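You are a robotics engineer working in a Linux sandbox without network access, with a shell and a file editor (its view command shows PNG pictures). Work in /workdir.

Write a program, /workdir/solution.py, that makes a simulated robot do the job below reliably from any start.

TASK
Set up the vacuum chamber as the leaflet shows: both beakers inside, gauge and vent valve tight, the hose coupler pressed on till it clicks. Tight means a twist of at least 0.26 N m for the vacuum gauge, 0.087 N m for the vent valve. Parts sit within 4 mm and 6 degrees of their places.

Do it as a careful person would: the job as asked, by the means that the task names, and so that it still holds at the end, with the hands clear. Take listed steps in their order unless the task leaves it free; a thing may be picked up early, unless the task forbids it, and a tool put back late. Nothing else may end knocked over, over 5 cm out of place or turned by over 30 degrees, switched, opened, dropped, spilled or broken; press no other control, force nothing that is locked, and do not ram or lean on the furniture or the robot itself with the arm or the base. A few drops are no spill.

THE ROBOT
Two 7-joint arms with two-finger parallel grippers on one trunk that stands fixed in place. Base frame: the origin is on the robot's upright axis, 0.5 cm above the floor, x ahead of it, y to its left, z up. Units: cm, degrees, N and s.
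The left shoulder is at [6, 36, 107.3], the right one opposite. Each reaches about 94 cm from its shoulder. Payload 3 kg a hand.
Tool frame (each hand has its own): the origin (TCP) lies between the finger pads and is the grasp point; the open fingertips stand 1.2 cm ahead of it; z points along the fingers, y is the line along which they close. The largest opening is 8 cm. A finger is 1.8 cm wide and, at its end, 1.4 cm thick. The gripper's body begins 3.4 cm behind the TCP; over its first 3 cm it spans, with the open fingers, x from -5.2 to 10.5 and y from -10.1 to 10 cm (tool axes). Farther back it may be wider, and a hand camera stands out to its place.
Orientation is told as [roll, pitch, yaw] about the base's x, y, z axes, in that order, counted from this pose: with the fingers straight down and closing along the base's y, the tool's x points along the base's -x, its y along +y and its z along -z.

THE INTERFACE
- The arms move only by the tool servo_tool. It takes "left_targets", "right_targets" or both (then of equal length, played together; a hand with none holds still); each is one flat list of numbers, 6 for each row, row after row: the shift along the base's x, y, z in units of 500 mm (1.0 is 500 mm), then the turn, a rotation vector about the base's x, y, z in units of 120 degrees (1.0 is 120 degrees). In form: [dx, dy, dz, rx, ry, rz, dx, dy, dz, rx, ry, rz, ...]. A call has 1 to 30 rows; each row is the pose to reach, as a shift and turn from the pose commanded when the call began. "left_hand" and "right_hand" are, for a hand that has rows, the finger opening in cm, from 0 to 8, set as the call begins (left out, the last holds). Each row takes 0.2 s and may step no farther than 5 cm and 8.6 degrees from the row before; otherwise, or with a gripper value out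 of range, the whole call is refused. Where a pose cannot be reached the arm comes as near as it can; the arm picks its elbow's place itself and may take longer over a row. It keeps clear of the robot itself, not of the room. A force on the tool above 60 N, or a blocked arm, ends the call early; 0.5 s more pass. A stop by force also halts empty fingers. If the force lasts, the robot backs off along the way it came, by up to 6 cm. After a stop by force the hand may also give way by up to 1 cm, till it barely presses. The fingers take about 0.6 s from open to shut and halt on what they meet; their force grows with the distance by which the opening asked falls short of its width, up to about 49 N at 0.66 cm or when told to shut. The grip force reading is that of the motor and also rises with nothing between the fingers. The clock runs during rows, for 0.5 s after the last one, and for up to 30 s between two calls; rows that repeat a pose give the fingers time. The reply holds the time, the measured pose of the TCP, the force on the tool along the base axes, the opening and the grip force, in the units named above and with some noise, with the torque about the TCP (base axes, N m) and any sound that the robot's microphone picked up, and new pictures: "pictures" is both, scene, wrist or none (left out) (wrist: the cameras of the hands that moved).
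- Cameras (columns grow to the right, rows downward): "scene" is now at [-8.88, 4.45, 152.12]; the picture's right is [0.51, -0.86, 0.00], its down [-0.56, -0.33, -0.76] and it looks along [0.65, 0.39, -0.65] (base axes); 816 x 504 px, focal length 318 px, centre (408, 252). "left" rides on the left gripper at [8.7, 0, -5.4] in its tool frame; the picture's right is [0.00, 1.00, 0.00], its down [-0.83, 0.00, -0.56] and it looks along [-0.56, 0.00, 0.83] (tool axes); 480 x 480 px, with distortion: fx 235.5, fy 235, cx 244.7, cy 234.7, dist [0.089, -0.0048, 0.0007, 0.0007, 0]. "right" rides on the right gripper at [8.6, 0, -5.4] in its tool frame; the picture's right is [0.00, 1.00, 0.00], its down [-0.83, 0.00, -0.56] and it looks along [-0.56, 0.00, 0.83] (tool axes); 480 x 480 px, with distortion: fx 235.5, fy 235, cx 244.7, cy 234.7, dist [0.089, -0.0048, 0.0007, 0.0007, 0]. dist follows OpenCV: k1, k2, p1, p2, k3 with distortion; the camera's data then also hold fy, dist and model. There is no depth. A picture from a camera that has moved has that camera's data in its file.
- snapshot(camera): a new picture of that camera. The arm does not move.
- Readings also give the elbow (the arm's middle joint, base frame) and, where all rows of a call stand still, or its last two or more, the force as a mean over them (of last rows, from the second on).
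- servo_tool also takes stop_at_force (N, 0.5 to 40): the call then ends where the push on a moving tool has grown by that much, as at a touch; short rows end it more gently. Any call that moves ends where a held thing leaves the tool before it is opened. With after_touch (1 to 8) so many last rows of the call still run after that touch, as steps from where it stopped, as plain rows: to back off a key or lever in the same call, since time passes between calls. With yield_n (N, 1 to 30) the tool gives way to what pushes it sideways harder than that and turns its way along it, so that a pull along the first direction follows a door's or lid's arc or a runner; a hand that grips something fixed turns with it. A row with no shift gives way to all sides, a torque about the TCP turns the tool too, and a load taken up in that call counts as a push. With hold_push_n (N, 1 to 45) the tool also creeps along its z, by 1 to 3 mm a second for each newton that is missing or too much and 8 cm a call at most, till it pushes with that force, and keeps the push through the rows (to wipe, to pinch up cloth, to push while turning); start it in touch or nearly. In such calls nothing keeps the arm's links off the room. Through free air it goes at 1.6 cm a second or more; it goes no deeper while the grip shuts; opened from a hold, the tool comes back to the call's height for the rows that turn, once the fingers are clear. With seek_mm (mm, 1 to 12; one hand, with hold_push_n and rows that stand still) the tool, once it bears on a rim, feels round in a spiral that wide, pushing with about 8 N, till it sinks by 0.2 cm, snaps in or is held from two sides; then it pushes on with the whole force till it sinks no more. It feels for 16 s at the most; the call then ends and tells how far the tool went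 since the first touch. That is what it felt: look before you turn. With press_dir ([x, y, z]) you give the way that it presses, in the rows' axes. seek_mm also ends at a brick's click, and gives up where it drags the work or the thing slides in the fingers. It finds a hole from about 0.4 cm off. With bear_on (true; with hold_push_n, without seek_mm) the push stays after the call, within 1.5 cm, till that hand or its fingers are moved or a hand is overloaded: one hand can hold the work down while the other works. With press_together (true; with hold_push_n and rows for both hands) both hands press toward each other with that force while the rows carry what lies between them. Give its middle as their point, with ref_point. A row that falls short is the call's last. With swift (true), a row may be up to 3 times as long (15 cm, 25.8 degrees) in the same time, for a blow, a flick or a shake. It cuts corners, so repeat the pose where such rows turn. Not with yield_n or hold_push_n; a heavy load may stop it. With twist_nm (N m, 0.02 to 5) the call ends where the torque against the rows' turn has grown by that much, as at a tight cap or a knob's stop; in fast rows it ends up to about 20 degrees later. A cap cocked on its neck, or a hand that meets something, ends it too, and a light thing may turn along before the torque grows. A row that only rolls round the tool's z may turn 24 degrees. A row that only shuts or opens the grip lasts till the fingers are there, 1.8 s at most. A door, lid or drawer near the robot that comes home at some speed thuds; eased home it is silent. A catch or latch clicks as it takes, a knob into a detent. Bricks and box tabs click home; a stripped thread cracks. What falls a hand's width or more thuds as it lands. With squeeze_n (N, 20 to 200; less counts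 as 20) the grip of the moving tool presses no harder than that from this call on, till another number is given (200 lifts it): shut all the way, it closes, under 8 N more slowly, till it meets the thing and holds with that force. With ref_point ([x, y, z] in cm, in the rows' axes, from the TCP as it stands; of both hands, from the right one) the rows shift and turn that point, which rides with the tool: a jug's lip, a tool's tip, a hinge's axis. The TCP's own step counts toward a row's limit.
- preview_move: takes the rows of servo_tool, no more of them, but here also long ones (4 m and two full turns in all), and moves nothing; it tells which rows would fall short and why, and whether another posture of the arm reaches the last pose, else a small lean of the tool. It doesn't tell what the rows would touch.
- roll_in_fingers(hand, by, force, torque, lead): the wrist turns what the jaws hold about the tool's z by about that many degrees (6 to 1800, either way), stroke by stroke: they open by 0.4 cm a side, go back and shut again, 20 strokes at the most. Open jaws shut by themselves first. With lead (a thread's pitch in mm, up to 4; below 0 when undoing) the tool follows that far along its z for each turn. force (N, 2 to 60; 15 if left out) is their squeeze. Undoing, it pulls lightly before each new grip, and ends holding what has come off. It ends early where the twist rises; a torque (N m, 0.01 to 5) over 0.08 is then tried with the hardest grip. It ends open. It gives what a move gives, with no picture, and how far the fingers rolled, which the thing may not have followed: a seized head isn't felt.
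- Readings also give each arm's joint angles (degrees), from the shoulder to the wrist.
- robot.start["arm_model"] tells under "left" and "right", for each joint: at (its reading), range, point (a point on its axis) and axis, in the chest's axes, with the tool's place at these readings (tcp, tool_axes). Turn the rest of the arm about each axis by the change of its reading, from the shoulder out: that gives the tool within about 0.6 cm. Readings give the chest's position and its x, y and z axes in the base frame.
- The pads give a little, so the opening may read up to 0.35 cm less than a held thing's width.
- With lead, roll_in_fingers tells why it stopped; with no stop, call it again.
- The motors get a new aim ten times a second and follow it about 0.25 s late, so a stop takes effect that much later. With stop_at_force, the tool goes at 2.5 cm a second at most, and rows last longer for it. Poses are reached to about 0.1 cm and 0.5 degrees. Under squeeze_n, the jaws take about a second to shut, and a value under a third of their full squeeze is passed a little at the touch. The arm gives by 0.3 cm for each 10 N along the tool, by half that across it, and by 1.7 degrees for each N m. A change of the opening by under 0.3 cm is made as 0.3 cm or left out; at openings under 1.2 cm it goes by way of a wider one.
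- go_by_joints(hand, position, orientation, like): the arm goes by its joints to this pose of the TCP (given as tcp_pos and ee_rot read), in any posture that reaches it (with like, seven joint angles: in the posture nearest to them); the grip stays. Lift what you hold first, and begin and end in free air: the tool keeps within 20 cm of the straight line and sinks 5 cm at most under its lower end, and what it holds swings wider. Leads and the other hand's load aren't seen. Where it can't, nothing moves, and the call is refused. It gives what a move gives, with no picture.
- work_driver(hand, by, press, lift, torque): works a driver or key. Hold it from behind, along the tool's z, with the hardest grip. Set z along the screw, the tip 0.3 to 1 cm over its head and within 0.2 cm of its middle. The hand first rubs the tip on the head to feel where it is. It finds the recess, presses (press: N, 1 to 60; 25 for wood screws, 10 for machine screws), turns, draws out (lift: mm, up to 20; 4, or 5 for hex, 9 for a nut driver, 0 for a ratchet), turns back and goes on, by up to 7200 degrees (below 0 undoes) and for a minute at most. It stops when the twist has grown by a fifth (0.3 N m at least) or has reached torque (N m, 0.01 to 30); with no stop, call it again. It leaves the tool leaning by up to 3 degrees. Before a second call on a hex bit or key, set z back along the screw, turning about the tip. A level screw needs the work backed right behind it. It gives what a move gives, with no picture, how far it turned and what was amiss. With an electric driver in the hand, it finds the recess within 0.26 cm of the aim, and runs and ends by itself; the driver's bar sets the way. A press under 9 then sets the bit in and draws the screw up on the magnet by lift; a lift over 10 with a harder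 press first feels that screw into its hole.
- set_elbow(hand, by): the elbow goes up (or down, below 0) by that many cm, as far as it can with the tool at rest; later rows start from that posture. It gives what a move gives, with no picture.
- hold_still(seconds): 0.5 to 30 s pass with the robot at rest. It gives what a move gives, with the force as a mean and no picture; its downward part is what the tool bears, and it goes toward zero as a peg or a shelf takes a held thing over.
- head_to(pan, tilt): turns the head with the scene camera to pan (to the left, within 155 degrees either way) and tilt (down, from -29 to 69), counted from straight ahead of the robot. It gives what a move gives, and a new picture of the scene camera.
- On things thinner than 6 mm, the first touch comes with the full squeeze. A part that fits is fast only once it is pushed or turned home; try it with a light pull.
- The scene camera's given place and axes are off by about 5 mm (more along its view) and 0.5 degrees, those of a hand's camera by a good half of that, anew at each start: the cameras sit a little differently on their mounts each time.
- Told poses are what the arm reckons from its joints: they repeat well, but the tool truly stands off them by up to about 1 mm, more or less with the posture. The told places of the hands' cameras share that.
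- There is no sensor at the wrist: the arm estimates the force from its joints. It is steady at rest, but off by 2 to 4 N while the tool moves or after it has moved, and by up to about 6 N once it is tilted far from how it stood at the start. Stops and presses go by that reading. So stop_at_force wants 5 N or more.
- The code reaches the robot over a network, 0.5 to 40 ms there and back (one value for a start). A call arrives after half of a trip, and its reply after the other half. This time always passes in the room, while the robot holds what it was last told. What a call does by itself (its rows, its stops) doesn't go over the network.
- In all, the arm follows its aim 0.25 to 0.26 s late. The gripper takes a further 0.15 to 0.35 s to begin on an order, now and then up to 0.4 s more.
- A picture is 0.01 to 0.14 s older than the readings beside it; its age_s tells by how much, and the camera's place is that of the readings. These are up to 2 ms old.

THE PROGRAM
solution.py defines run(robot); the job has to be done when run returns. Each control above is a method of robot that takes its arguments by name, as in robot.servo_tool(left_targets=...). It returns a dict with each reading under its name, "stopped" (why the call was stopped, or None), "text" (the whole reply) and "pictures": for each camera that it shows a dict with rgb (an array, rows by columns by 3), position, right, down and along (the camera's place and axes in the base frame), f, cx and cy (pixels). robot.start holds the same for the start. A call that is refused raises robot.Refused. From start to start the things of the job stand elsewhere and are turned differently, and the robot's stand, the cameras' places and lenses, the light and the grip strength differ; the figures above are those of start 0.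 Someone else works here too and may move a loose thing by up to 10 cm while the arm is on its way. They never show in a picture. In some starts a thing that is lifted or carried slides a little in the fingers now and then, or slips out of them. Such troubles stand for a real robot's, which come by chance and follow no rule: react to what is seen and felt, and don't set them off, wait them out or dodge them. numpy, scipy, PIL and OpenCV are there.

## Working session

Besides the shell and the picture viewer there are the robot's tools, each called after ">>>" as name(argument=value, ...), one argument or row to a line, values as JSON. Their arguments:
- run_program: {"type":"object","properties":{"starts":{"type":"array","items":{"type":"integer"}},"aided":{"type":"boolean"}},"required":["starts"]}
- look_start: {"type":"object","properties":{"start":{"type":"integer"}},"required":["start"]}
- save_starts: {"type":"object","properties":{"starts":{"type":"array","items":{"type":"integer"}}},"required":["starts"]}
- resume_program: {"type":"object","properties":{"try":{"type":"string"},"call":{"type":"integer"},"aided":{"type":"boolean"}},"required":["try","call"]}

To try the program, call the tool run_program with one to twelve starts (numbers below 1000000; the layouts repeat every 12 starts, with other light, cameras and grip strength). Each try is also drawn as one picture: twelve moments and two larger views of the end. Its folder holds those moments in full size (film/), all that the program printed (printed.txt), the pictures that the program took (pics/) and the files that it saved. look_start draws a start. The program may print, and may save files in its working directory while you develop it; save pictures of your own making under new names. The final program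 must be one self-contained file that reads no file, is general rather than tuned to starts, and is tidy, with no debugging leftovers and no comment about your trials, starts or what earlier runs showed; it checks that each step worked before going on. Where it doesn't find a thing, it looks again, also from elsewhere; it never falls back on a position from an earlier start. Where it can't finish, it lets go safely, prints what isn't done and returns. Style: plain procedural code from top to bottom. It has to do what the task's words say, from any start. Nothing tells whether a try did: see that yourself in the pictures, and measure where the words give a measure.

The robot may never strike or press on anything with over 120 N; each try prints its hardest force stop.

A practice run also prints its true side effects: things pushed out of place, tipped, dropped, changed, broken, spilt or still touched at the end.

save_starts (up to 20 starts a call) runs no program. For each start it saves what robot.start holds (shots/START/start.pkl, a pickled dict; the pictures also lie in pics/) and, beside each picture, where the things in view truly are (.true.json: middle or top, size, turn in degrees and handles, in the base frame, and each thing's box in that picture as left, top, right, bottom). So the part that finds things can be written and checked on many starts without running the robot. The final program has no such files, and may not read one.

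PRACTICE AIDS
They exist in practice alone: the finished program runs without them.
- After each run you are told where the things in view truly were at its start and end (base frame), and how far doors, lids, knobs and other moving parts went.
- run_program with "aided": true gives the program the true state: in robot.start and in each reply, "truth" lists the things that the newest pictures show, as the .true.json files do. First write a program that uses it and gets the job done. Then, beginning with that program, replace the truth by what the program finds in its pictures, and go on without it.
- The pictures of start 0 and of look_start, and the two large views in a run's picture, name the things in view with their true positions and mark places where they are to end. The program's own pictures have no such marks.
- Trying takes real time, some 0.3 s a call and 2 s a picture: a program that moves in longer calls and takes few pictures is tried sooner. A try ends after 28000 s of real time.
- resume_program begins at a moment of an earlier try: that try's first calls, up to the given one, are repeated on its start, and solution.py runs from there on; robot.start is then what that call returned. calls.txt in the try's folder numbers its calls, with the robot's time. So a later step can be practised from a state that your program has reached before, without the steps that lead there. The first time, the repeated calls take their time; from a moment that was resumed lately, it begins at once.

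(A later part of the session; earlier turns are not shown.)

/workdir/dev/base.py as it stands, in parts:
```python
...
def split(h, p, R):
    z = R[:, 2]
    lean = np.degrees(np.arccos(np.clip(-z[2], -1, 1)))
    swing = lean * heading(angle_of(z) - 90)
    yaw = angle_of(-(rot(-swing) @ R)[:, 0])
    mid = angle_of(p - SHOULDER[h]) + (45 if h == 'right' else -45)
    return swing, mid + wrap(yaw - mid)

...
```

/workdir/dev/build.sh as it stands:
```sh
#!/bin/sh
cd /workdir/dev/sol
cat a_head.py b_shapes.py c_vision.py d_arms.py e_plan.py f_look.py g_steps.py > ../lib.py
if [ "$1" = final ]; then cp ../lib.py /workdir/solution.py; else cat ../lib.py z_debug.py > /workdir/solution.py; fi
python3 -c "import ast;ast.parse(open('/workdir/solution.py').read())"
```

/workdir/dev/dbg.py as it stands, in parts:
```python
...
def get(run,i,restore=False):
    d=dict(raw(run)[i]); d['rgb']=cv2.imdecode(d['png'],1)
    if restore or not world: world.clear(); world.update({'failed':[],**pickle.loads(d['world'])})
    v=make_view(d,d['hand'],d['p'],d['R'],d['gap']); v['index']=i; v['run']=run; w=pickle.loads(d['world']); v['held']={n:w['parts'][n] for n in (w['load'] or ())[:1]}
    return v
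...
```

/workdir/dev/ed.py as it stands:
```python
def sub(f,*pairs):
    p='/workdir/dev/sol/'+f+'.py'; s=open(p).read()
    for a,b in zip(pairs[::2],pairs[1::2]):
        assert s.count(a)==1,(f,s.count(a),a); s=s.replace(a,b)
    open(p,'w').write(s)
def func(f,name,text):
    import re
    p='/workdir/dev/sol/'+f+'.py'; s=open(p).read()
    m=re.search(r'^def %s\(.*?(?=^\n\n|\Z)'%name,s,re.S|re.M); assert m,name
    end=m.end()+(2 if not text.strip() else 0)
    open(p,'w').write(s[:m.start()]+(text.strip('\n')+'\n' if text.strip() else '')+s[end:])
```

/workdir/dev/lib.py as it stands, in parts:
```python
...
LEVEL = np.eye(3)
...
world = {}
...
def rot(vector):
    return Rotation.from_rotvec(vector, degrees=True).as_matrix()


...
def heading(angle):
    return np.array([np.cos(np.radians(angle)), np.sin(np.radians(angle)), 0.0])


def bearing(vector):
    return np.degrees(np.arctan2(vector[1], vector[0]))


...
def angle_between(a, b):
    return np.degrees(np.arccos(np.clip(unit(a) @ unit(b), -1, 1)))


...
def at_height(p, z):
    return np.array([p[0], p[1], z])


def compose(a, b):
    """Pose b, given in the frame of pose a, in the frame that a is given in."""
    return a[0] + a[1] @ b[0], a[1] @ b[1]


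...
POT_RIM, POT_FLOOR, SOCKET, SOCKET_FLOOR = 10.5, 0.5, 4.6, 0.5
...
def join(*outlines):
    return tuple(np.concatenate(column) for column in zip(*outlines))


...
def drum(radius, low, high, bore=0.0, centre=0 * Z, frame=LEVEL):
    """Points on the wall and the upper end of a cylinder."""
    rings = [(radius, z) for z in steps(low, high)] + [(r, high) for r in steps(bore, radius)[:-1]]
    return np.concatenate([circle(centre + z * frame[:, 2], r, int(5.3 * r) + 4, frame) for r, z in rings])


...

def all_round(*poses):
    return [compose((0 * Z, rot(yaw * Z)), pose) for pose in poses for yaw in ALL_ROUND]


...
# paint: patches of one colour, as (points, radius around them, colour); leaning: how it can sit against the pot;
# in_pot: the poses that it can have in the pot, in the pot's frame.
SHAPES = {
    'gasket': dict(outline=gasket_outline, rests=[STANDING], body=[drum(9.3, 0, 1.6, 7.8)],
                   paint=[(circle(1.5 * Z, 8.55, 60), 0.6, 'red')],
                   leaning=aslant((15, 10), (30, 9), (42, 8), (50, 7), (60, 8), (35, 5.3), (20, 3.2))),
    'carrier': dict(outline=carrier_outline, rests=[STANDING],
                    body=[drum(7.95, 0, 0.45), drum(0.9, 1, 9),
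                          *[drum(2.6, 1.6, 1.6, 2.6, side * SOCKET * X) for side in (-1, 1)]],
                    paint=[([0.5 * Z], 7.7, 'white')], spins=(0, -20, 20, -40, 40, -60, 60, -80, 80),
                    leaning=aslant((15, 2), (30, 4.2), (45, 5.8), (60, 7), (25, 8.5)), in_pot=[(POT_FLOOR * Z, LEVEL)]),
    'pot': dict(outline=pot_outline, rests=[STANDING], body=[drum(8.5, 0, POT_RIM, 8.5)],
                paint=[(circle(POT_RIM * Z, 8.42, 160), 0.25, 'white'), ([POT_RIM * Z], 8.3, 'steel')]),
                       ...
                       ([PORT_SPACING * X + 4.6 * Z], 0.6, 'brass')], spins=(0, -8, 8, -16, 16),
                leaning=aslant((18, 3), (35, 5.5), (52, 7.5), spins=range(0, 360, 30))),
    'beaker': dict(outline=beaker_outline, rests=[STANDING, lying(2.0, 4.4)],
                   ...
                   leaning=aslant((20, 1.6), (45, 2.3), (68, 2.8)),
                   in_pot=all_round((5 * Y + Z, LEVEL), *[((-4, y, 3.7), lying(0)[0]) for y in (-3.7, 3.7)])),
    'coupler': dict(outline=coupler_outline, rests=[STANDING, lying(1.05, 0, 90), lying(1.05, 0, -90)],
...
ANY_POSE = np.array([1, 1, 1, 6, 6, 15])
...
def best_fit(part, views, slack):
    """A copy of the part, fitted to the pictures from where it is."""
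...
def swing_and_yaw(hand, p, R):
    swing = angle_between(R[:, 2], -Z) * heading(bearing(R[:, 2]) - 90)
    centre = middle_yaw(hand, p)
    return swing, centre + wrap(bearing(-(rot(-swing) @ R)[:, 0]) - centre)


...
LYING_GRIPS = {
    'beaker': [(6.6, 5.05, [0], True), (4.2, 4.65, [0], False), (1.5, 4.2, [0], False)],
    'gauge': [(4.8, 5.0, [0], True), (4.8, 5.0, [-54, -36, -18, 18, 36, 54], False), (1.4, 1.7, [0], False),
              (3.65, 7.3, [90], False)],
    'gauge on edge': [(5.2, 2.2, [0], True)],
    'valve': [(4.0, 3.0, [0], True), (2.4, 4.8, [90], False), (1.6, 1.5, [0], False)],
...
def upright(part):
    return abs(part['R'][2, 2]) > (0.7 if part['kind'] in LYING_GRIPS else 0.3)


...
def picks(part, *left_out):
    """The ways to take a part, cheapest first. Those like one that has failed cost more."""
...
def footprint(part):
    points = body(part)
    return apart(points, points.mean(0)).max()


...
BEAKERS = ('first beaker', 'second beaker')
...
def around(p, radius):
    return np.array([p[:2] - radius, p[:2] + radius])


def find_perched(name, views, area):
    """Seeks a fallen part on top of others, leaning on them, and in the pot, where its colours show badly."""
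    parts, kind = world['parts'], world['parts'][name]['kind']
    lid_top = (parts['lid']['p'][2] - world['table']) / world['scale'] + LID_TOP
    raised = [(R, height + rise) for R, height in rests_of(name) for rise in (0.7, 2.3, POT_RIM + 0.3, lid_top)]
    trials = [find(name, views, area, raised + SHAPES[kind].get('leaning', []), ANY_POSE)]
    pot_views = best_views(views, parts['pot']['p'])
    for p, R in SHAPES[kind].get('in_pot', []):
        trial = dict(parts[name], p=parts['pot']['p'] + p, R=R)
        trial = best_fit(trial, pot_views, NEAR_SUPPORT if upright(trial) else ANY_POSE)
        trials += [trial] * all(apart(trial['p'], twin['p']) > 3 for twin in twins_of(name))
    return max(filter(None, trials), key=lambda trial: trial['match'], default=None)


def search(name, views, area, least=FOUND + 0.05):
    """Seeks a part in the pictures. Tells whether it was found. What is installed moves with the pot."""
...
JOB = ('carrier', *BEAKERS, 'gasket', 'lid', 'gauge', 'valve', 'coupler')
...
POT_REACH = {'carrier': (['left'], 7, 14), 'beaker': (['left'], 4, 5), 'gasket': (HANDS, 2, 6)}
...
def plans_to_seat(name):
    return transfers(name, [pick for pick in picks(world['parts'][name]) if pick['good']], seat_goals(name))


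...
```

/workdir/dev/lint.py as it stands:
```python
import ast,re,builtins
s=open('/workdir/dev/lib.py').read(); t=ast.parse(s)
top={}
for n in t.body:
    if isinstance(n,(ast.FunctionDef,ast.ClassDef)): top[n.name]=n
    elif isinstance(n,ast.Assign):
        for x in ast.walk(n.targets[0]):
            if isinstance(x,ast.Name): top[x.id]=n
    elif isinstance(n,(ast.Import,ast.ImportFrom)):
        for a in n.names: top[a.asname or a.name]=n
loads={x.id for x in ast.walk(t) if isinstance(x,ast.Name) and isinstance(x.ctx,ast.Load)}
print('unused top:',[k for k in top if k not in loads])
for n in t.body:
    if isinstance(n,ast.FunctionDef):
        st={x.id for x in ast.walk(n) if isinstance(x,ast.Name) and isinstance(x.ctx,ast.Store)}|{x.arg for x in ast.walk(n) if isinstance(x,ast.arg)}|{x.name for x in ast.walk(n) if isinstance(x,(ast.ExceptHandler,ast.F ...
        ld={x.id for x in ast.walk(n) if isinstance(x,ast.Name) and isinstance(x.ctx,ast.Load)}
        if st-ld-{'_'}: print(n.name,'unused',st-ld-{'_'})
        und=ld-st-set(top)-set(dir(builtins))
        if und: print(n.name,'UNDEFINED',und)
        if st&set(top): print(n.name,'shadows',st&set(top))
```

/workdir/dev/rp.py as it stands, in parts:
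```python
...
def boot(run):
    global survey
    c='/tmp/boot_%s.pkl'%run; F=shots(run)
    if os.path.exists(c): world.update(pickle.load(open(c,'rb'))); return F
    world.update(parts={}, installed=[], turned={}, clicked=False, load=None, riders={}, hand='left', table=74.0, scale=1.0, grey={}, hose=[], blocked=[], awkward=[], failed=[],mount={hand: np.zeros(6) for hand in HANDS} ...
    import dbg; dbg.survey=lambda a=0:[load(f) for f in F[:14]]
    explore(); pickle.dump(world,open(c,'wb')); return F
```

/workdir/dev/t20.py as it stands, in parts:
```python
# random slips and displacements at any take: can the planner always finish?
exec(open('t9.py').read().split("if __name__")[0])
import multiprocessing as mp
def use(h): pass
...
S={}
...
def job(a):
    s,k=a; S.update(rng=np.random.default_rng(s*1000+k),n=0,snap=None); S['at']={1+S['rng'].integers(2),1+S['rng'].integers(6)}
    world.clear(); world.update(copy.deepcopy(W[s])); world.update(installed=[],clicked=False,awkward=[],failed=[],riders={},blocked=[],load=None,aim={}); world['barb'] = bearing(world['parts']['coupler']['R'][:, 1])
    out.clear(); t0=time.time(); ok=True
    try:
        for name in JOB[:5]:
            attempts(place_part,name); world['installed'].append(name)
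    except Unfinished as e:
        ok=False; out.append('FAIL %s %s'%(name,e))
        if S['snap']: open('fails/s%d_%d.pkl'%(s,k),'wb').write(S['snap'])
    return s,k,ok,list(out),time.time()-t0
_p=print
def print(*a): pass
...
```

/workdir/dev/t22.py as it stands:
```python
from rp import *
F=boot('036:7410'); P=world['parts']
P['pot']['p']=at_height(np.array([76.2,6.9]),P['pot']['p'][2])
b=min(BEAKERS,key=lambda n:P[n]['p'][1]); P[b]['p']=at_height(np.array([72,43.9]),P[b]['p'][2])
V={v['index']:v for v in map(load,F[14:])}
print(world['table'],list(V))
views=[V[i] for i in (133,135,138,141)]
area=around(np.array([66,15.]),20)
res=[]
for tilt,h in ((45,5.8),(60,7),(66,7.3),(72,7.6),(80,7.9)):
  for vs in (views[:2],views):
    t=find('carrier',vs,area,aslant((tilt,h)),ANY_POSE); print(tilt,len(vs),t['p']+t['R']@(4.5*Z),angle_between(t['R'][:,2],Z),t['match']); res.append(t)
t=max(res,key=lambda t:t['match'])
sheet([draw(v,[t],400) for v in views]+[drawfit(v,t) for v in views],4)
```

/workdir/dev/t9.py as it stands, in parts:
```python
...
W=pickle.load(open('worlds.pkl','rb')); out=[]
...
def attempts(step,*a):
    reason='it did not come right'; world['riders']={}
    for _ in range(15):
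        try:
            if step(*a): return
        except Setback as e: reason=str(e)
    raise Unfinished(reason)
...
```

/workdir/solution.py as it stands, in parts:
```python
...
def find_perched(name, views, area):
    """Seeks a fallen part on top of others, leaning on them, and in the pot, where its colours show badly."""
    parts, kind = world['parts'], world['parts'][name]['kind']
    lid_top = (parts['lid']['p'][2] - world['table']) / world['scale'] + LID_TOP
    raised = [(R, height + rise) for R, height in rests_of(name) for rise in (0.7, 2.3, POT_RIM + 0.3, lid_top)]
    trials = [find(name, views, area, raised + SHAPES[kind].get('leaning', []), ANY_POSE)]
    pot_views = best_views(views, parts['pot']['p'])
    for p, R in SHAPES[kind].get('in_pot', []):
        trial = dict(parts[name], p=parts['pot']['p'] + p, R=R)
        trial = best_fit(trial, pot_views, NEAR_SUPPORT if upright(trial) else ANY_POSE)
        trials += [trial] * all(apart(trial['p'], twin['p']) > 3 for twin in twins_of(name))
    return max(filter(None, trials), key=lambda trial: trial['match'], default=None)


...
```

View /workdir/pics/m.png

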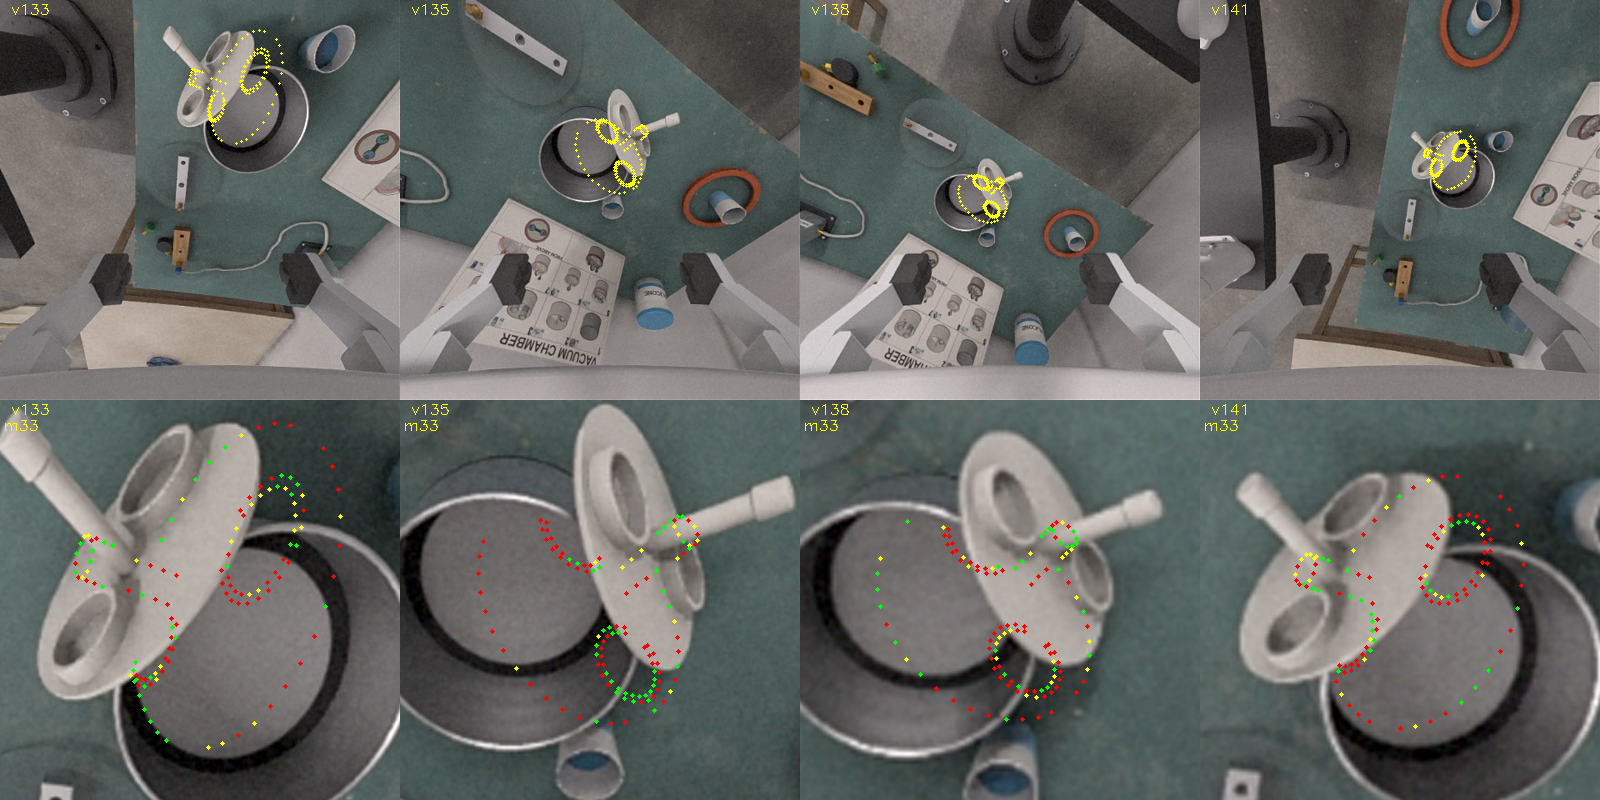

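```bash
cd /workdir/dev; python3 - <<'E'
from ed import *
sub('b_shapes',"""paint=[([0.5 * Z], 7.7, 'white')], spins""","""paint=[(drum(6.5, 0.5, 0.5), 1.2, 'white')], spins""")
E
./build.sh; time python3 t22.py
```

```text
74.03387765395347 [50, 53, 58, 63, 65, 68, 70, 75, 82, 93, 95, 102, 112, 114, 116, 119, 124, 133, 135, 138, 141, 144, 147, 150, 152, 156, 159, 162, 166, 169, 172, 174, 178, 181, 184, 188, 191, 194, 196, 200, 203, 206, 209, 213, 216, 218, 221, 224, 228]
45 2 [68.6  11.8  82.47] 43.019228517349575 0.3160683170993153
45 4 [70.83  9.56 83.88] 47.95103823080245 0.3580933297976099
60 2 [47.   -7.77 83.22] 60.03088203532185 0.4156437131531384
60 4 [69.76  7.13 83.35] 57.4321712651646 0.30236671762248035
66 2 [64.35 14.35 82.78] 69.8282507071881 0.7716123613201205
66 4 [72.78  9.77 83.81] 62.27261898156718 0.3017232246620243
72 2 [47.55 -7.92 82.95] 70.58901655494878 0.3861729578662228
72 4 [73.51  9.63 83.35] 67.17842187256336 0.2958759991195467
80 2 [65.81 12.88 83.07] 78.85248778510876 0.37182916183006476
80 4 [75.95 13.15 80.83] 81.19530030392333 0.27356881143566136
real	0m25.237s
user	0m23.734s
sys	0m1.698s
```

View /workdir/pics/m.png

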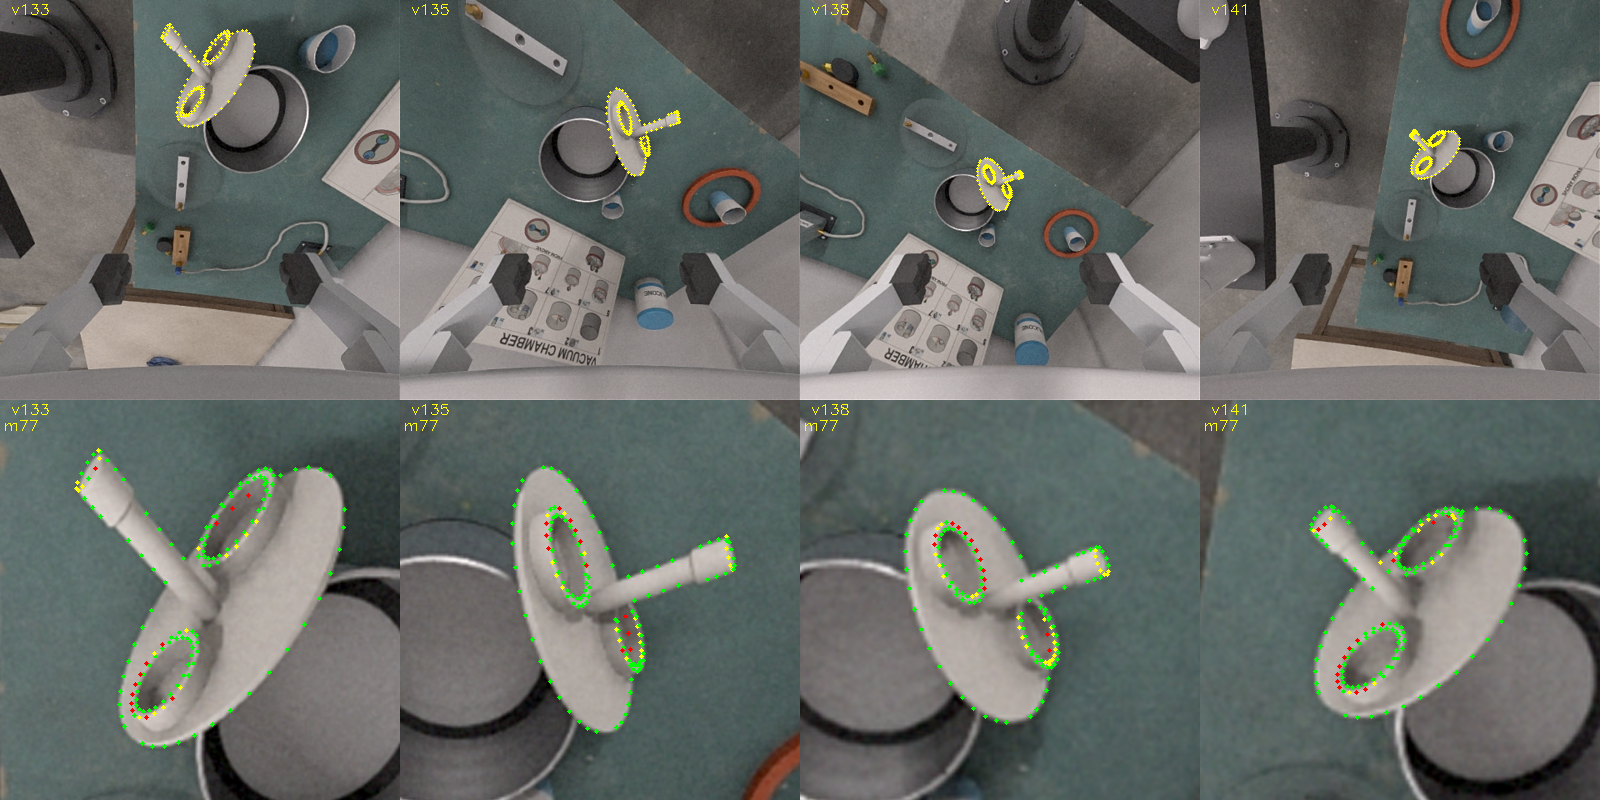

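```bash
cd /workdir/dev; python3 - <<'E'
from ed import *
sub('b_shapes',"""paint=[(drum(6.5, 0.5, 0.5), 1.2, 'white')], spins""","""paint=[([0.5 * Z], 7.7, 'white')], spins""",
"""(60, 7), (25, 8.5)), in_pot=[(POT_FLOOR * Z, LEVEL)]),""","""(60, 7), (25, 8.5)),
                    at_pot=[(POT_FLOOR * Z, LEVEL)] + all_round(*[propped(7.95, tilt) for tilt in (45, 56, 66, 76)])),""",
"in_pot=all_round(","at_pot=all_round(",
"# in_pot: the poses that it can have in the pot, in the pot's frame.","# at_pot: poses in and at the pot in which its colours show badly, in the pot's frame.",
"""def all_round(*poses):""",'''def propped(radius, tilt):
    """The pose of a disc that stands on the table and leans on the pot's rim, in the pot's frame."""
    cos, sin, _ = heading(tilt)
    return (8.6 + (POT_RIM / sin - radius) * cos, 0, radius * sin), rot(tilt * Y)


def all_round(*poses):''',
"(60, 8), (35, 5.3)","(60, 8), (72, 8.8), (35, 5.3)",
"(52, 7.5), spins","(52, 7.5), (66, 8.8), spins")
sub('f_look',"get('in_pot', [])","get('at_pot', [])","NEAR_SUPPORT if upright(trial) else ANY_POSE","NEAR_SUPPORT if R[2, 2] > 0.99 else ANY_POSE")
E
./build.sh; cat > t22.py <<'E'
from rp import *
F=boot('036:7410'); P=world['parts']
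P['pot']['p']=at_height(np.array([76.2,6.9]),P['pot']['p'][2])
b=min(BEAKERS,key=lambda n:P[n]['p'][1]); P[b]['p']=at_height(np.array([72,43.9]),P[b]['p'][2])
P['carrier']['p']=np.array([68,14,88.]); import base64,zlib
open('/tmp/state7410','w').write("\n_STATE=%r\n"%base64.b64encode(zlib.compress(pickle.dumps(world))))
V={v['index']:v for v in map(load,F[14:])}
views=[V[i] for i in (133,135,138,141)]
area=around(np.array([66,15.]),20)
for vs in (views[:2],views):
    t0=time.time(); T=[best_fit(dict(P['carrier'],p=P['pot']['p']+p,R=R),vs,ANY_POSE) for p,R in SHAPES['carrier']['at_pot']]
    print(np.sort([t['match'] for t in T])[::-1][:8],time.time()-t0)
print(search('carrier',views[:2],area)); t=P['carrier']; print(t['p']+t['R']@(4.5*Z),angle_between(t['R'][:,2],Z),t['match'])
print(len(picks(t)))
for p in plans_to_seat('carrier')[:6]: print(p['hand'],p['total'],p['cost'],p['grasp'][1][:,1]@t['R'][:,2],swing_and_yaw(p['hand'],*p['grasp']),swing_and_yaw(p['hand'],*p['release']))
E
time python3 t22.py
```

```text
[0.77 0.77 0.36 0.34 0.34 0.34 0.33 0.32] 29.984466075897217
[0.78 0.77 0.35 0.33 0.32 0.32 0.32 0.3 ] 57.917264223098755
True
[64.35 14.35 82.78] 69.8361149844074 0.7717669884853676
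148
right 5.075196924125899 2.2740182615430156 -0.08552843531964074 (array([-34.68, -67.58,   0.  ]), np.float64(169.2162634181761)) (array([ 2.4 , -9.05,  0.  ]), np.float64(163.1415417758979))
right 6.888348206483787 3.987518896101907 0.08552843531964065 (array([-34.68, -67.58,   0.  ]), np.float64(-10.783736581823874)) (array([ 2.4 , -9.05,  0.  ]), np.float64(-16.858458224102037))
right 7.715703736003075 4.0950151324710635 -0.020148529268187217 (array([-47.63, -76.26,   0.  ]), np.float64(151.70620647521548)) (array([ -9.48, -17.88,   0.  ]), np.float64(148.7320378097346))
right 7.855883612673475 2.6104589762729793 0.166249737868418 (array([-44.1 , -46.99,   0.  ]), np.float64(100.69122399778732)) (array([ 3.08, -9.08,  0.  ]), np.float64(-74.90473829420137))
real	2m9.262s
user	2m0.064s
sys	0m9.289s
```

```bash
cd /workdir/dev; python3 - <<'E'
from ed import *
func('e_plan','upright','''
def upright(part):
    return part['kind'] not in LYING_GRIPS or abs(part['R'][2, 2]) > 0.7
''')
E
./build.sh; cat > t23.py <<'E'
# dry runs with a disc propped on the pot
exec(open('t20.py').read().split("\nif __name__")[0])
def job(a):
    s,name=a; S.update(n=0,at=[]); rows=[]
    world.clear(); world.update(copy.deepcopy(W[s])); world.update(installed=[],clicked=False,awkward=[],failed=[],riders={},blocked=[],load=None,aim={}); world['barb'] = bearing(world['parts']['coupler']['R'][:, 1])
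    for n in JOB[:JOB.index(name)]: attempts(place_part,n); world['installed'].append(n)
    if name in POT_REACH: attempts(pot_near,*POT_REACH[name])
    keep=copy.deepcopy(world); P=world['parts']; az=bearing(P[name]['p']-P['pot']['p'])
    for tilt in (50,65,78):
        for d in (-25,0,25):
            world.clear(); world.update(copy.deepcopy(keep)); P=world['parts']; out.clear()
            p,R=compose((P['pot']['p'],rot((az+d)*Z)),propped(footprint(P[name]),tilt)); P[name].update(p=p,R=R@rot(-az*Z)@P[name]['R'])
            try: attempts(place_part,name); rows.append('%d'%len(out))
            except Unfinished as e: rows.append('F')
        rows.append('|')
    return s,name,int(az),' '.join(rows)
with mp.Pool(2) as P:
    for r in P.imap(job,[(s,n) for n in sys.argv[1:] for s in W]): _p(*r); sys.stdout.flush()
E
export OMP_NUM_THREADS=1 OPENBLAS_NUM_THREADS=1; time timeout 570 python3 t23.py carrier
```

```text
24 carrier 170 1 1 1 | 1 2 2 | 1 2 2 |
25 carrier 173 1 1 1 | 2 2 2 | 2 2 2 |
26 carrier 157 1 1 1 | 1 2 1 | 1 2 1 |
27 carrier 142 1 1 1 | 1 1 2 | 1 2 2 |
28 carrier 172 1 1 2 | 1 2 1 | 2 2 1 |
29 carrier 138 1 1 1 | 1 1 1 | 1 1 1 |
30 carrier 122 1 1 1 | 1 1 1 | 1 1 1 |
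43 carrier 150 1 1 1 | 1 2 1 | 1 2 2 |
32 carrier 175 1 1 1 | 1 2 1 | 1 2 1 |
33 carrier 126 1 1 2 | 1 1 2 | 1 2 2 |
34 carrier 160 2 1 1 | 1 2 2 | 2 2 2 |
35 carrier 151 1 1 1 | 1 2 1 | 1 2 2 |
real	1m57.430s
user	3m36.461s
sys	0m0.096s
```

```bash
cd /workdir/dev; ./build.sh; python3 lint.py; cat /tmp/state7410 >> ../solution.py; wc ../solution.py
```

```text
unused top: ['run']
 1933 11935 97392 ../solution.py
```

>>> resume_program(
  try="036_start7410",
  call=104,
  aided=true,
)

```text
start 7410: the program ran to its end; ended at 1618 s after 583 calls; force stops 0; side effects: none; picture: runs/037_start7410/film.png
truly, at the start (base frame, cm): vacuum pot middle [86.4, -1.4, 79.3], turned -98.0 degrees; cup carrier middle [65.8, 22.8, 78.5], turned -100.0 degrees; silicone beaker middle [71.6, 4.9, 78.1], turned 20.0 degrees; silicone beaker middle [84.7, 18.3, 78.1], turned 56.0 degrees; rim gasket middle [72.3, 44.4, 74.8], turned 1.0 degrees; chamber lid middle [64.8, -10.6, 77.0], turned -88.0 degrees; vacuum gauge middle [62.0, -36.5, 75.1], turned -158.0 degrees; vent valve middle [55.9, -29.5, 75.5], turned -126.0 degrees; hose coupler middle [67.6, -42.6, 78.0], turned -89.0 degrees; fittings holder middle [66.9, -35.8, 75.8], turned -88.0 degrees
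truly, at the end (base frame, cm): vacuum pot middle [67.4, 11.2, 79.3], turned -95.0 degrees; cup carrier middle [67.4, 11.2, 79.0], turned -87.0 degrees; silicone beaker middle [67.8, 6.5, 79.1], turned -99.0 degrees; silicone beaker middle [67.2, 15.8, 79.1], turned 103.0 degrees; rim gasket middle [67.4, 11.3, 84.3], turned 0.0 degrees; chamber lid middle [67.4, 11.4, 87.5], turned -87.0 degrees; vacuum gauge middle [67.4, 11.4, 91.0], turned -29.0 degrees; vent valve middle [67.0, 17.4, 89.8], turned 163.0 degrees; hose coupler middle [68.2, 5.1, 90.8], turned -122.0 degrees
Trying again: the second beaker slipped out of the fingers
Trying again: the fingers met something beside the second beaker
The chamber is set up.
cpu 82 s, real 1508 s, 87 pictures
```

```bash
cd /workdir/dev; ./lg 037 7410 | cut -c1-200 | head -90; cat ../runs/036_start2606/printed.txt
```

```text
 0 274 place_part carrier
 0 274 pot_near ['left']
 0 274 pot_near -> True
 4 282 refit -> False v[0, 1] carrier c[68. 14. 92.5] y79 t0.1 m90 | err [3.6 -0.2 9.6] y-111.0 t70
 4 282 search -> True carrier c[64.33 14.3 82.81] y69 t69.9 m81 | err [-0.07 0.1 -0.09] y-111.0 t70
 9 322 refit -> True v[2, 3] carrier c[64.37 14.29 82.82] y69 t69.9 m84 | err [-0.03 0.09 -0.08] y-111.0 t70
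 9 322 seated -> False [array([-8.36, 4.98, 6.74])]
 10 326 first_in_reach -> right carrier w1.8 o4.0 [61.43 16.33 84.13] yaw 169 lean 75 => [76.2 6.9 82.84] yaw 163 lean 9 cost 2.3/5.1 of 4
 14 340 refit -> True v[2, 3, 4] carrier c[64.36 14.26 82.87] y69 t69.8 m82 | err [-0.04 0.06 -0.03] y-111.0 t70
 16 348 take -> gap 1.79 hold [-1.24 0.71 8.21] [-104.67 141.39 -13.76]
 20 356 measure_load -> v5 hold [-0.96 0.09 8.1] [-106.62 138.24 -7.46] carrier c[73.15 -3.31 95.21] y88 t4.7 m86 | err [-0.05 -0.01 0.11] y-92.0 t5
 20 356 refit -> True v[5] pot c[76.14 6.86 79.28] y0 t0.0 m86 | err [-0.06 -0.04 -0.02] y-98.0 t0
 23 361 measure_load -> v6 hold [-0.96 0.06 8.1] [-106.66 138.14 -7.34] carrier c[76.07 6.84 91.06] y89 t0.1 m87 | err [-0.03 0.04 0.06] y-90.0 t1
 23 361 refit -> True v[5, 6] pot c[76.14 6.86 79.28] y0 t0.1 m86 | err [-0.06 -0.04 -0.02] y-98.0 t0
 27 367 ! stopped in row 17 (right hand): the force on the tool changed by as mu [76.08, 6.84, 82.87] F [-0.2, -0.9, 1.5] Tz 0.2
 28 372 touch_down -> 0.18 off [-0.01 -0.02] F [1.2 0.2 4.] 
 28 372 insert -> True off [-0.01 -0.02 0.18] carrier c[76.13 6.84 79.21] y90 t0.1 m87 | err [0.03 0.04 0.11] y-90.0 t0
 34 385 refit -> True v[7, 8] carrier c[76.1 6.85 78.91] y89 t0.2 m91 | err [-0. 0.05 -0.19] y-90.0 t0
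 34 385 refit -> True v[7, 8] pot c[76.09 6.85 79.29] y0 t0.0 m93 | err [-0.11 0.05 -0.01] y-98.0 t0
 34 385 seated -> True [array([0.02, 0.01, -0.13])]
 34 385 place_part -> True
 34 385 place_part first beaker
 34 385 pot_near ['left']
 34 385 pot_near -> True
 39 400 refit -> True v[9, 10] first beaker c[84.69 18.33 78.05] y0 t0.1 m93 | err [-0.01 0.03 -0.05] y56.0 t0
 39 400 seated -> False [array([8.58, 16.08, -0.85]), array([8.56, 6.87, -0.87])]
 39 400 first_in_reach -> left first beaker w5.2 o7.4 [84.69 18.33 81.26] yaw -135 lean 11 => [76.12 11.46 82.13] yaw -89 lean 12 cost 4.6/7.7 of 4
 42 408 refit -> True v[9, 10, 11] first beaker c[84.68 18.32 78.08] y0 t0.1 m94 | err [-0.02 0.02 -0.02] y56.0 t0
 44 414 take -> gap 5.15 hold [-1.51 -0.02 7.11] [161.9 66.38 16.65]
 47 421 measure_load -> v12 hold [-1.51 -0. 7.11] [161.88 66.37 16.65] first beaker c[71.27 11.45 94.51] y45 t0.7 m80 | err [-0.03 0.05 0.01] y102.0 t1
 47 421 refit -> True v[12] carrier c[76.18 6.81 78.91] y90 t0.2 m85 | err [0.08 0.01 -0.19] y-90.0 t0
 50 425 measure_load -> v13 hold [-1.51 -0.03 7.1] [161.91 66.39 16.68] first beaker c[76.13 11.39 90.57] y44 t0.0 m78 | err [0.03 -0.01 0.07] y101.0 t0
 50 425 refit -> True v[12, 13] carrier c[76.15 6.81 78.92] y90 t0.2 m90 | err [0.05 0.01 -0.18] y-90.0 t0
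 54 431 ! stopped in row 18 (left hand): the force on the tool changed by as muc [76.19, 11.48, 82.33] F [-0.1, 0.1, -1.1] Tz 0.06
 55 436 touch_down -> 0.14 off [-0. -0.02] F [-0.4 -0.3 2.8] 
 55 436 insert -> True off [-0. -0.02 0.14] first beaker c[76.16 11.41 79.07] y44 t0.1 m78 | err [-0.04 0.01 -0.03] y101.0 t0
 61 448 refit -> True v[14, 15] first beaker c[76.17 11.48 79.09] y44 t0.4 m85 | err [-0.03 0.08 -0.01] y101.0 t0
 61 448 refit -> True v[14, 15] carrier c[76.14 6.89 78.93] y90 t0.3 m86 | err [0.04 0.09 -0.17] y-90.0 t0
 61 448 seated -> True [array([0.01, 9.22, 0.17]), array([0.04, 0.01, 0.16])]
 61 448 place_part -> True
 61 448 place_part second beaker
 61 448 pot_near ['left']
 61 448 pot_near -> True
 65 459 refit -> True v[16, 17] second beaker c[72.01 44.01 78.05] y14 t0.1 m93 | err [0.01 0.11 -0.05] y7.0 t0
 65 459 seated -> False [array([-4.17, 41.73, -0.88])]
 65 459 first_in_reach -> left second beaker w5.2 o7.4 [72.01 44.01 81.26] yaw -90 lean 0 => [76.17 2.28 82.14] yaw -89 lean 0 cost 0.6/2.9 of 12
 68 468 refit -> True v[16, 17, 18] second beaker c[72.01 44. 78.09] y14 t0.1 m94 | err [0.01 0.1 -0.01] y7.0 t0
 70 474 take -> gap 5.15 hold [0. 0. 7.18] [142.68 109.69 -0.36]
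 72 476 ! stopped in row 5 (left hand): the held thing left the tool; the comman [71.87, 38.99, 85.79] F [0.0, 0.3, 1.4] Tz -0.03
 72 478 place_part RAISED the second beaker slipped out of the fingers
 72 478 recover None
 74 481 place_part second beaker
 74 481 pot_near ['left']
 74 481 pot_near -> True
 78 492 refit -> False v[19, 20] second beaker c[71.86 38.97 82.61] y14 t0.1 m94 | err [-5.34 -4.33 5.41] y37.0 t71
 78 492 search -> True second beaker c[77.09 43.38 77.2] y83 t73.8 m93 | err [-0.11 0.08 0.] y37.0 t71
 82 501 refit -> True v[21, 22] second beaker c[77.1 43.39 77.2] y83 t73.8 m93 | err [-0.1 0.09 0.] y37.0 t71
 82 501 seated -> False [array([-2.89, 41.55, 1.16])]
 82 501 first_in_reach -> None of 0
 82 501 put_aside second beaker
 82 501 first_in_reach -> left second beaker w4.7 o5.7 [77.3 43.36 77.26] yaw -186 lean 19 => [66. 24. 78.24] yaw 59 lean 53 cost 5.7/8.0 of 2
 86 515 refit -> True v[21, 22, 23] second beaker c[77.09 43.38 77.22] y83 t73.7 m79 | err [-0.11 0.08 0.02] y37.0 t71
 87 515 ! stopped in row 17 (left hand): the force on the tool changed by as muc [77.41, 43.4, 77.97] F [-0.7, -1.7, 2.7] Tz -0.1
 87 520 take RAISED the fingers met something beside the second beaker
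 87 520 put_aside RAISED the fingers met something beside the second beaker
 87 520 place_part RAISED the fingers met something beside the second beaker
 87 520 recover None
 89 523 place_part second beaker
 94 536 refit -> True v[24, 25] second beaker c[77.06 43.38 77.21] y84 t73.7 m93 | err [-0.04 0.08 0.11] y38.0 t71
 94 536 seated -> False [array([-2.93, 41.51, 1.16])]
 94 536 first_in_reach -> None of 0
 94 536 put_aside second beaker
 94 536 first_in_reach -> left second beaker w4.2 o6.4 [74.68 43.64 76.51] yaw -186 lean 19 => [66. 24. 75.54] yaw 59 lean 53 cost 3.6/8.5 of 2
 98 551 refit -> True v[24, 25, 26] second beaker c[77.07 43.36 77.21] y84 t73.6 m84 | err [-0.03 0.06 0.11] y38.0 t71
 100 559 take -> gap 4.29 hold [-1.24 -0.06 1.26] [-94.23 95.28 -47.82]
 106 575 measure_load -> v27 hold [-0.87 -0.05 1.13] [-94.39 94.83 -47.25] second beaker c[65.87 23.94 80.8] y-30 t0.7 m73 | err [0.07 0.14 -0.1] y-103.0 t0
 110 577 ! stopped in row 15 (left hand): the force on the tool changed by as muc [66.21, 24.35, 75.59] F [-5.2, -0.5, 3.3] Tz 0.07
 111 582 touch_down -> 0.15 off [0.07 -0.01] F [-6.5 -0.1 7.6] 
 113 586 put_aside -> True
 113 586 place_part -> False
 113 586 place_part second beaker
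 113 586 pot_near ['left']
 113 586 pot_near -> True
 117 598 refit -> True v[28, 29] second beaker c[65.8 23.93 78.04] y-30 t0.0 m92 | err [-0. 0.03 -0.06] y-103.0 t0
 117 598 seated -> False [array([-10.38, 21.66, -0.89])]
 117 598 first_in_reach -> left second beaker w5.2 o7.4 [65.8 23.93 81.25] yaw -90 lean 0 => [76.17 2.28 82.14] yaw -89 lean 0 cost 0.6/2.8 of 12
 120 607 refit -> True v[28, 29, 30] second beaker c[65.81 23.92 78.08] y-30 t0.1 m95 | err [0.01 0.02 -0.02] y-103.0 t0
 122 613 take -> gap 5.15 hold [-0.02 0.03 7.24] [90.04 155.78 -0.46]
 125 619 measure_load -> v31 hold [0.04 0.03 7.16] [90.04 155.78 -0.45] second beaker c[71.23 2.34 94.62] y-29 t0.3 m80 | err [0.03 0.04 0.12] y-102.0 t0
 125 619 refit -> True v[31] carrier c[76.19 6.86 78.93] y89 t0.3 m77 | err [0.09 0.06 -0.17] y-90.0 t0
Trying again: the pot has moved
Trying again: the first beaker slipped out of the fingers
Trying again: a pose was out of reach
The chamber is set up.
```

```bash
cd /workdir/dev; python3 - <<'E'
from ed import *
sub('f_look','''"""Seeks a fallen part on top of others, leaning on them, and in the pot, where its colours show badly."""''','''"""Seeks a fallen part on top of others, leaning on them, and in or against the pot."""''')
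E
./build.sh; python3 lint.py; python3 smoke.py; ./build.sh final; cp ../solution.py final_038.py; wc -l ../solution.py; grep -n -i "truth\|pickle\|open(\|_STATE" ../solution.py; awk 'length>120' ../solution.py | wc -l; diff final_036.py final_038.py
```

```text
unused top: ['run']
Trying again: the fingers did not close on the pot
Trying again: the fingers did not close on the pot
ok ['gasket', 'carrier', 'pot', 'holder', 'lid', 'first beaker', 'second beaker', 'coupler', 'gauge', 'valve'] []
1832 ../solution.py
0
265a266,271
> def propped(radius, tilt):
>     """The pose of a disc that stands on the table and leans on the pot's rim, in the pot's frame."""
>     cos, sin, _ = heading(tilt)
>     return (8.6 + (POT_RIM / sin - radius) * cos, 0, radius * sin), rot(tilt * Y)
> 
> 
289c295
< # in_pot: the poses that it can have in the pot, in the pot's frame.
---
> # at_pot: poses in and at the pot in which its colours show badly, in the pot's frame.
293c299
<                    leaning=aslant((15, 10), (30, 9), (42, 8), (50, 7), (60, 8), (35, 5.3), (20, 3.2))),
---
>                    leaning=aslant((15, 10), (30, 9), (42, 8), (50, 7), (60, 8), (72, 8.8), (35, 5.3), (20, 3.2))),
298c304,305
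<                     leaning=aslant((15, 2), (30, 4.2), (45, 5.8), (60, 7), (25, 8.5)), in_pot=[(POT_FLOOR * Z, LEVEL)]),
---
>                     leaning=aslant((15, 2), (30, 4.2), (45, 5.8), (60, 7), (25, 8.5)),
>                     at_pot=[(POT_FLOOR * Z, LEVEL)] + all_round(*[propped(7.95, tilt) for tilt in (45, 56, 66, 76)])),
308c315
<                 leaning=aslant((18, 3), (35, 5.5), (52, 7.5), spins=range(0, 360, 30))),
---
>                 leaning=aslant((18, 3), (35, 5.5), (52, 7.5), (66, 8.8), spins=range(0, 360, 30))),
313c320
<                    in_pot=all_round((5 * Y + Z, LEVEL), *[((-4, y, 3.7), lying(0)[0]) for y in (-3.7, 3.7)])),
---
>                    at_pot=all_round((5 * Y + Z, LEVEL), *[((-4, y, 3.7), lying(0)[0]) for y in (-3.7, 3.7)])),
928c935
<     return abs(part['R'][2, 2]) > (0.7 if part['kind'] in LYING_GRIPS else 0.3)
---
>     return part['kind'] not in LYING_GRIPS or abs(part['R'][2, 2]) > 0.7
1189c1196
<     """Seeks a fallen part on top of others, leaning on them, and in the pot, where its colours show badly."""
---
>     """Seeks a fallen part on top of others, leaning on them, and in or against the pot."""
1195c1202
<     for p, R in SHAPES[kind].get('in_pot', []):
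---
>     for p, R in SHAPES[kind].get('at_pot', []):
1197c1204
<         trial = best_fit(trial, pot_views, NEAR_SUPPORT if upright(trial) else ANY_POSE)
---
>         trial = best_fit(trial, pot_views, NEAR_SUPPORT if R[2, 2] > 0.99 else ANY_POSE)
```

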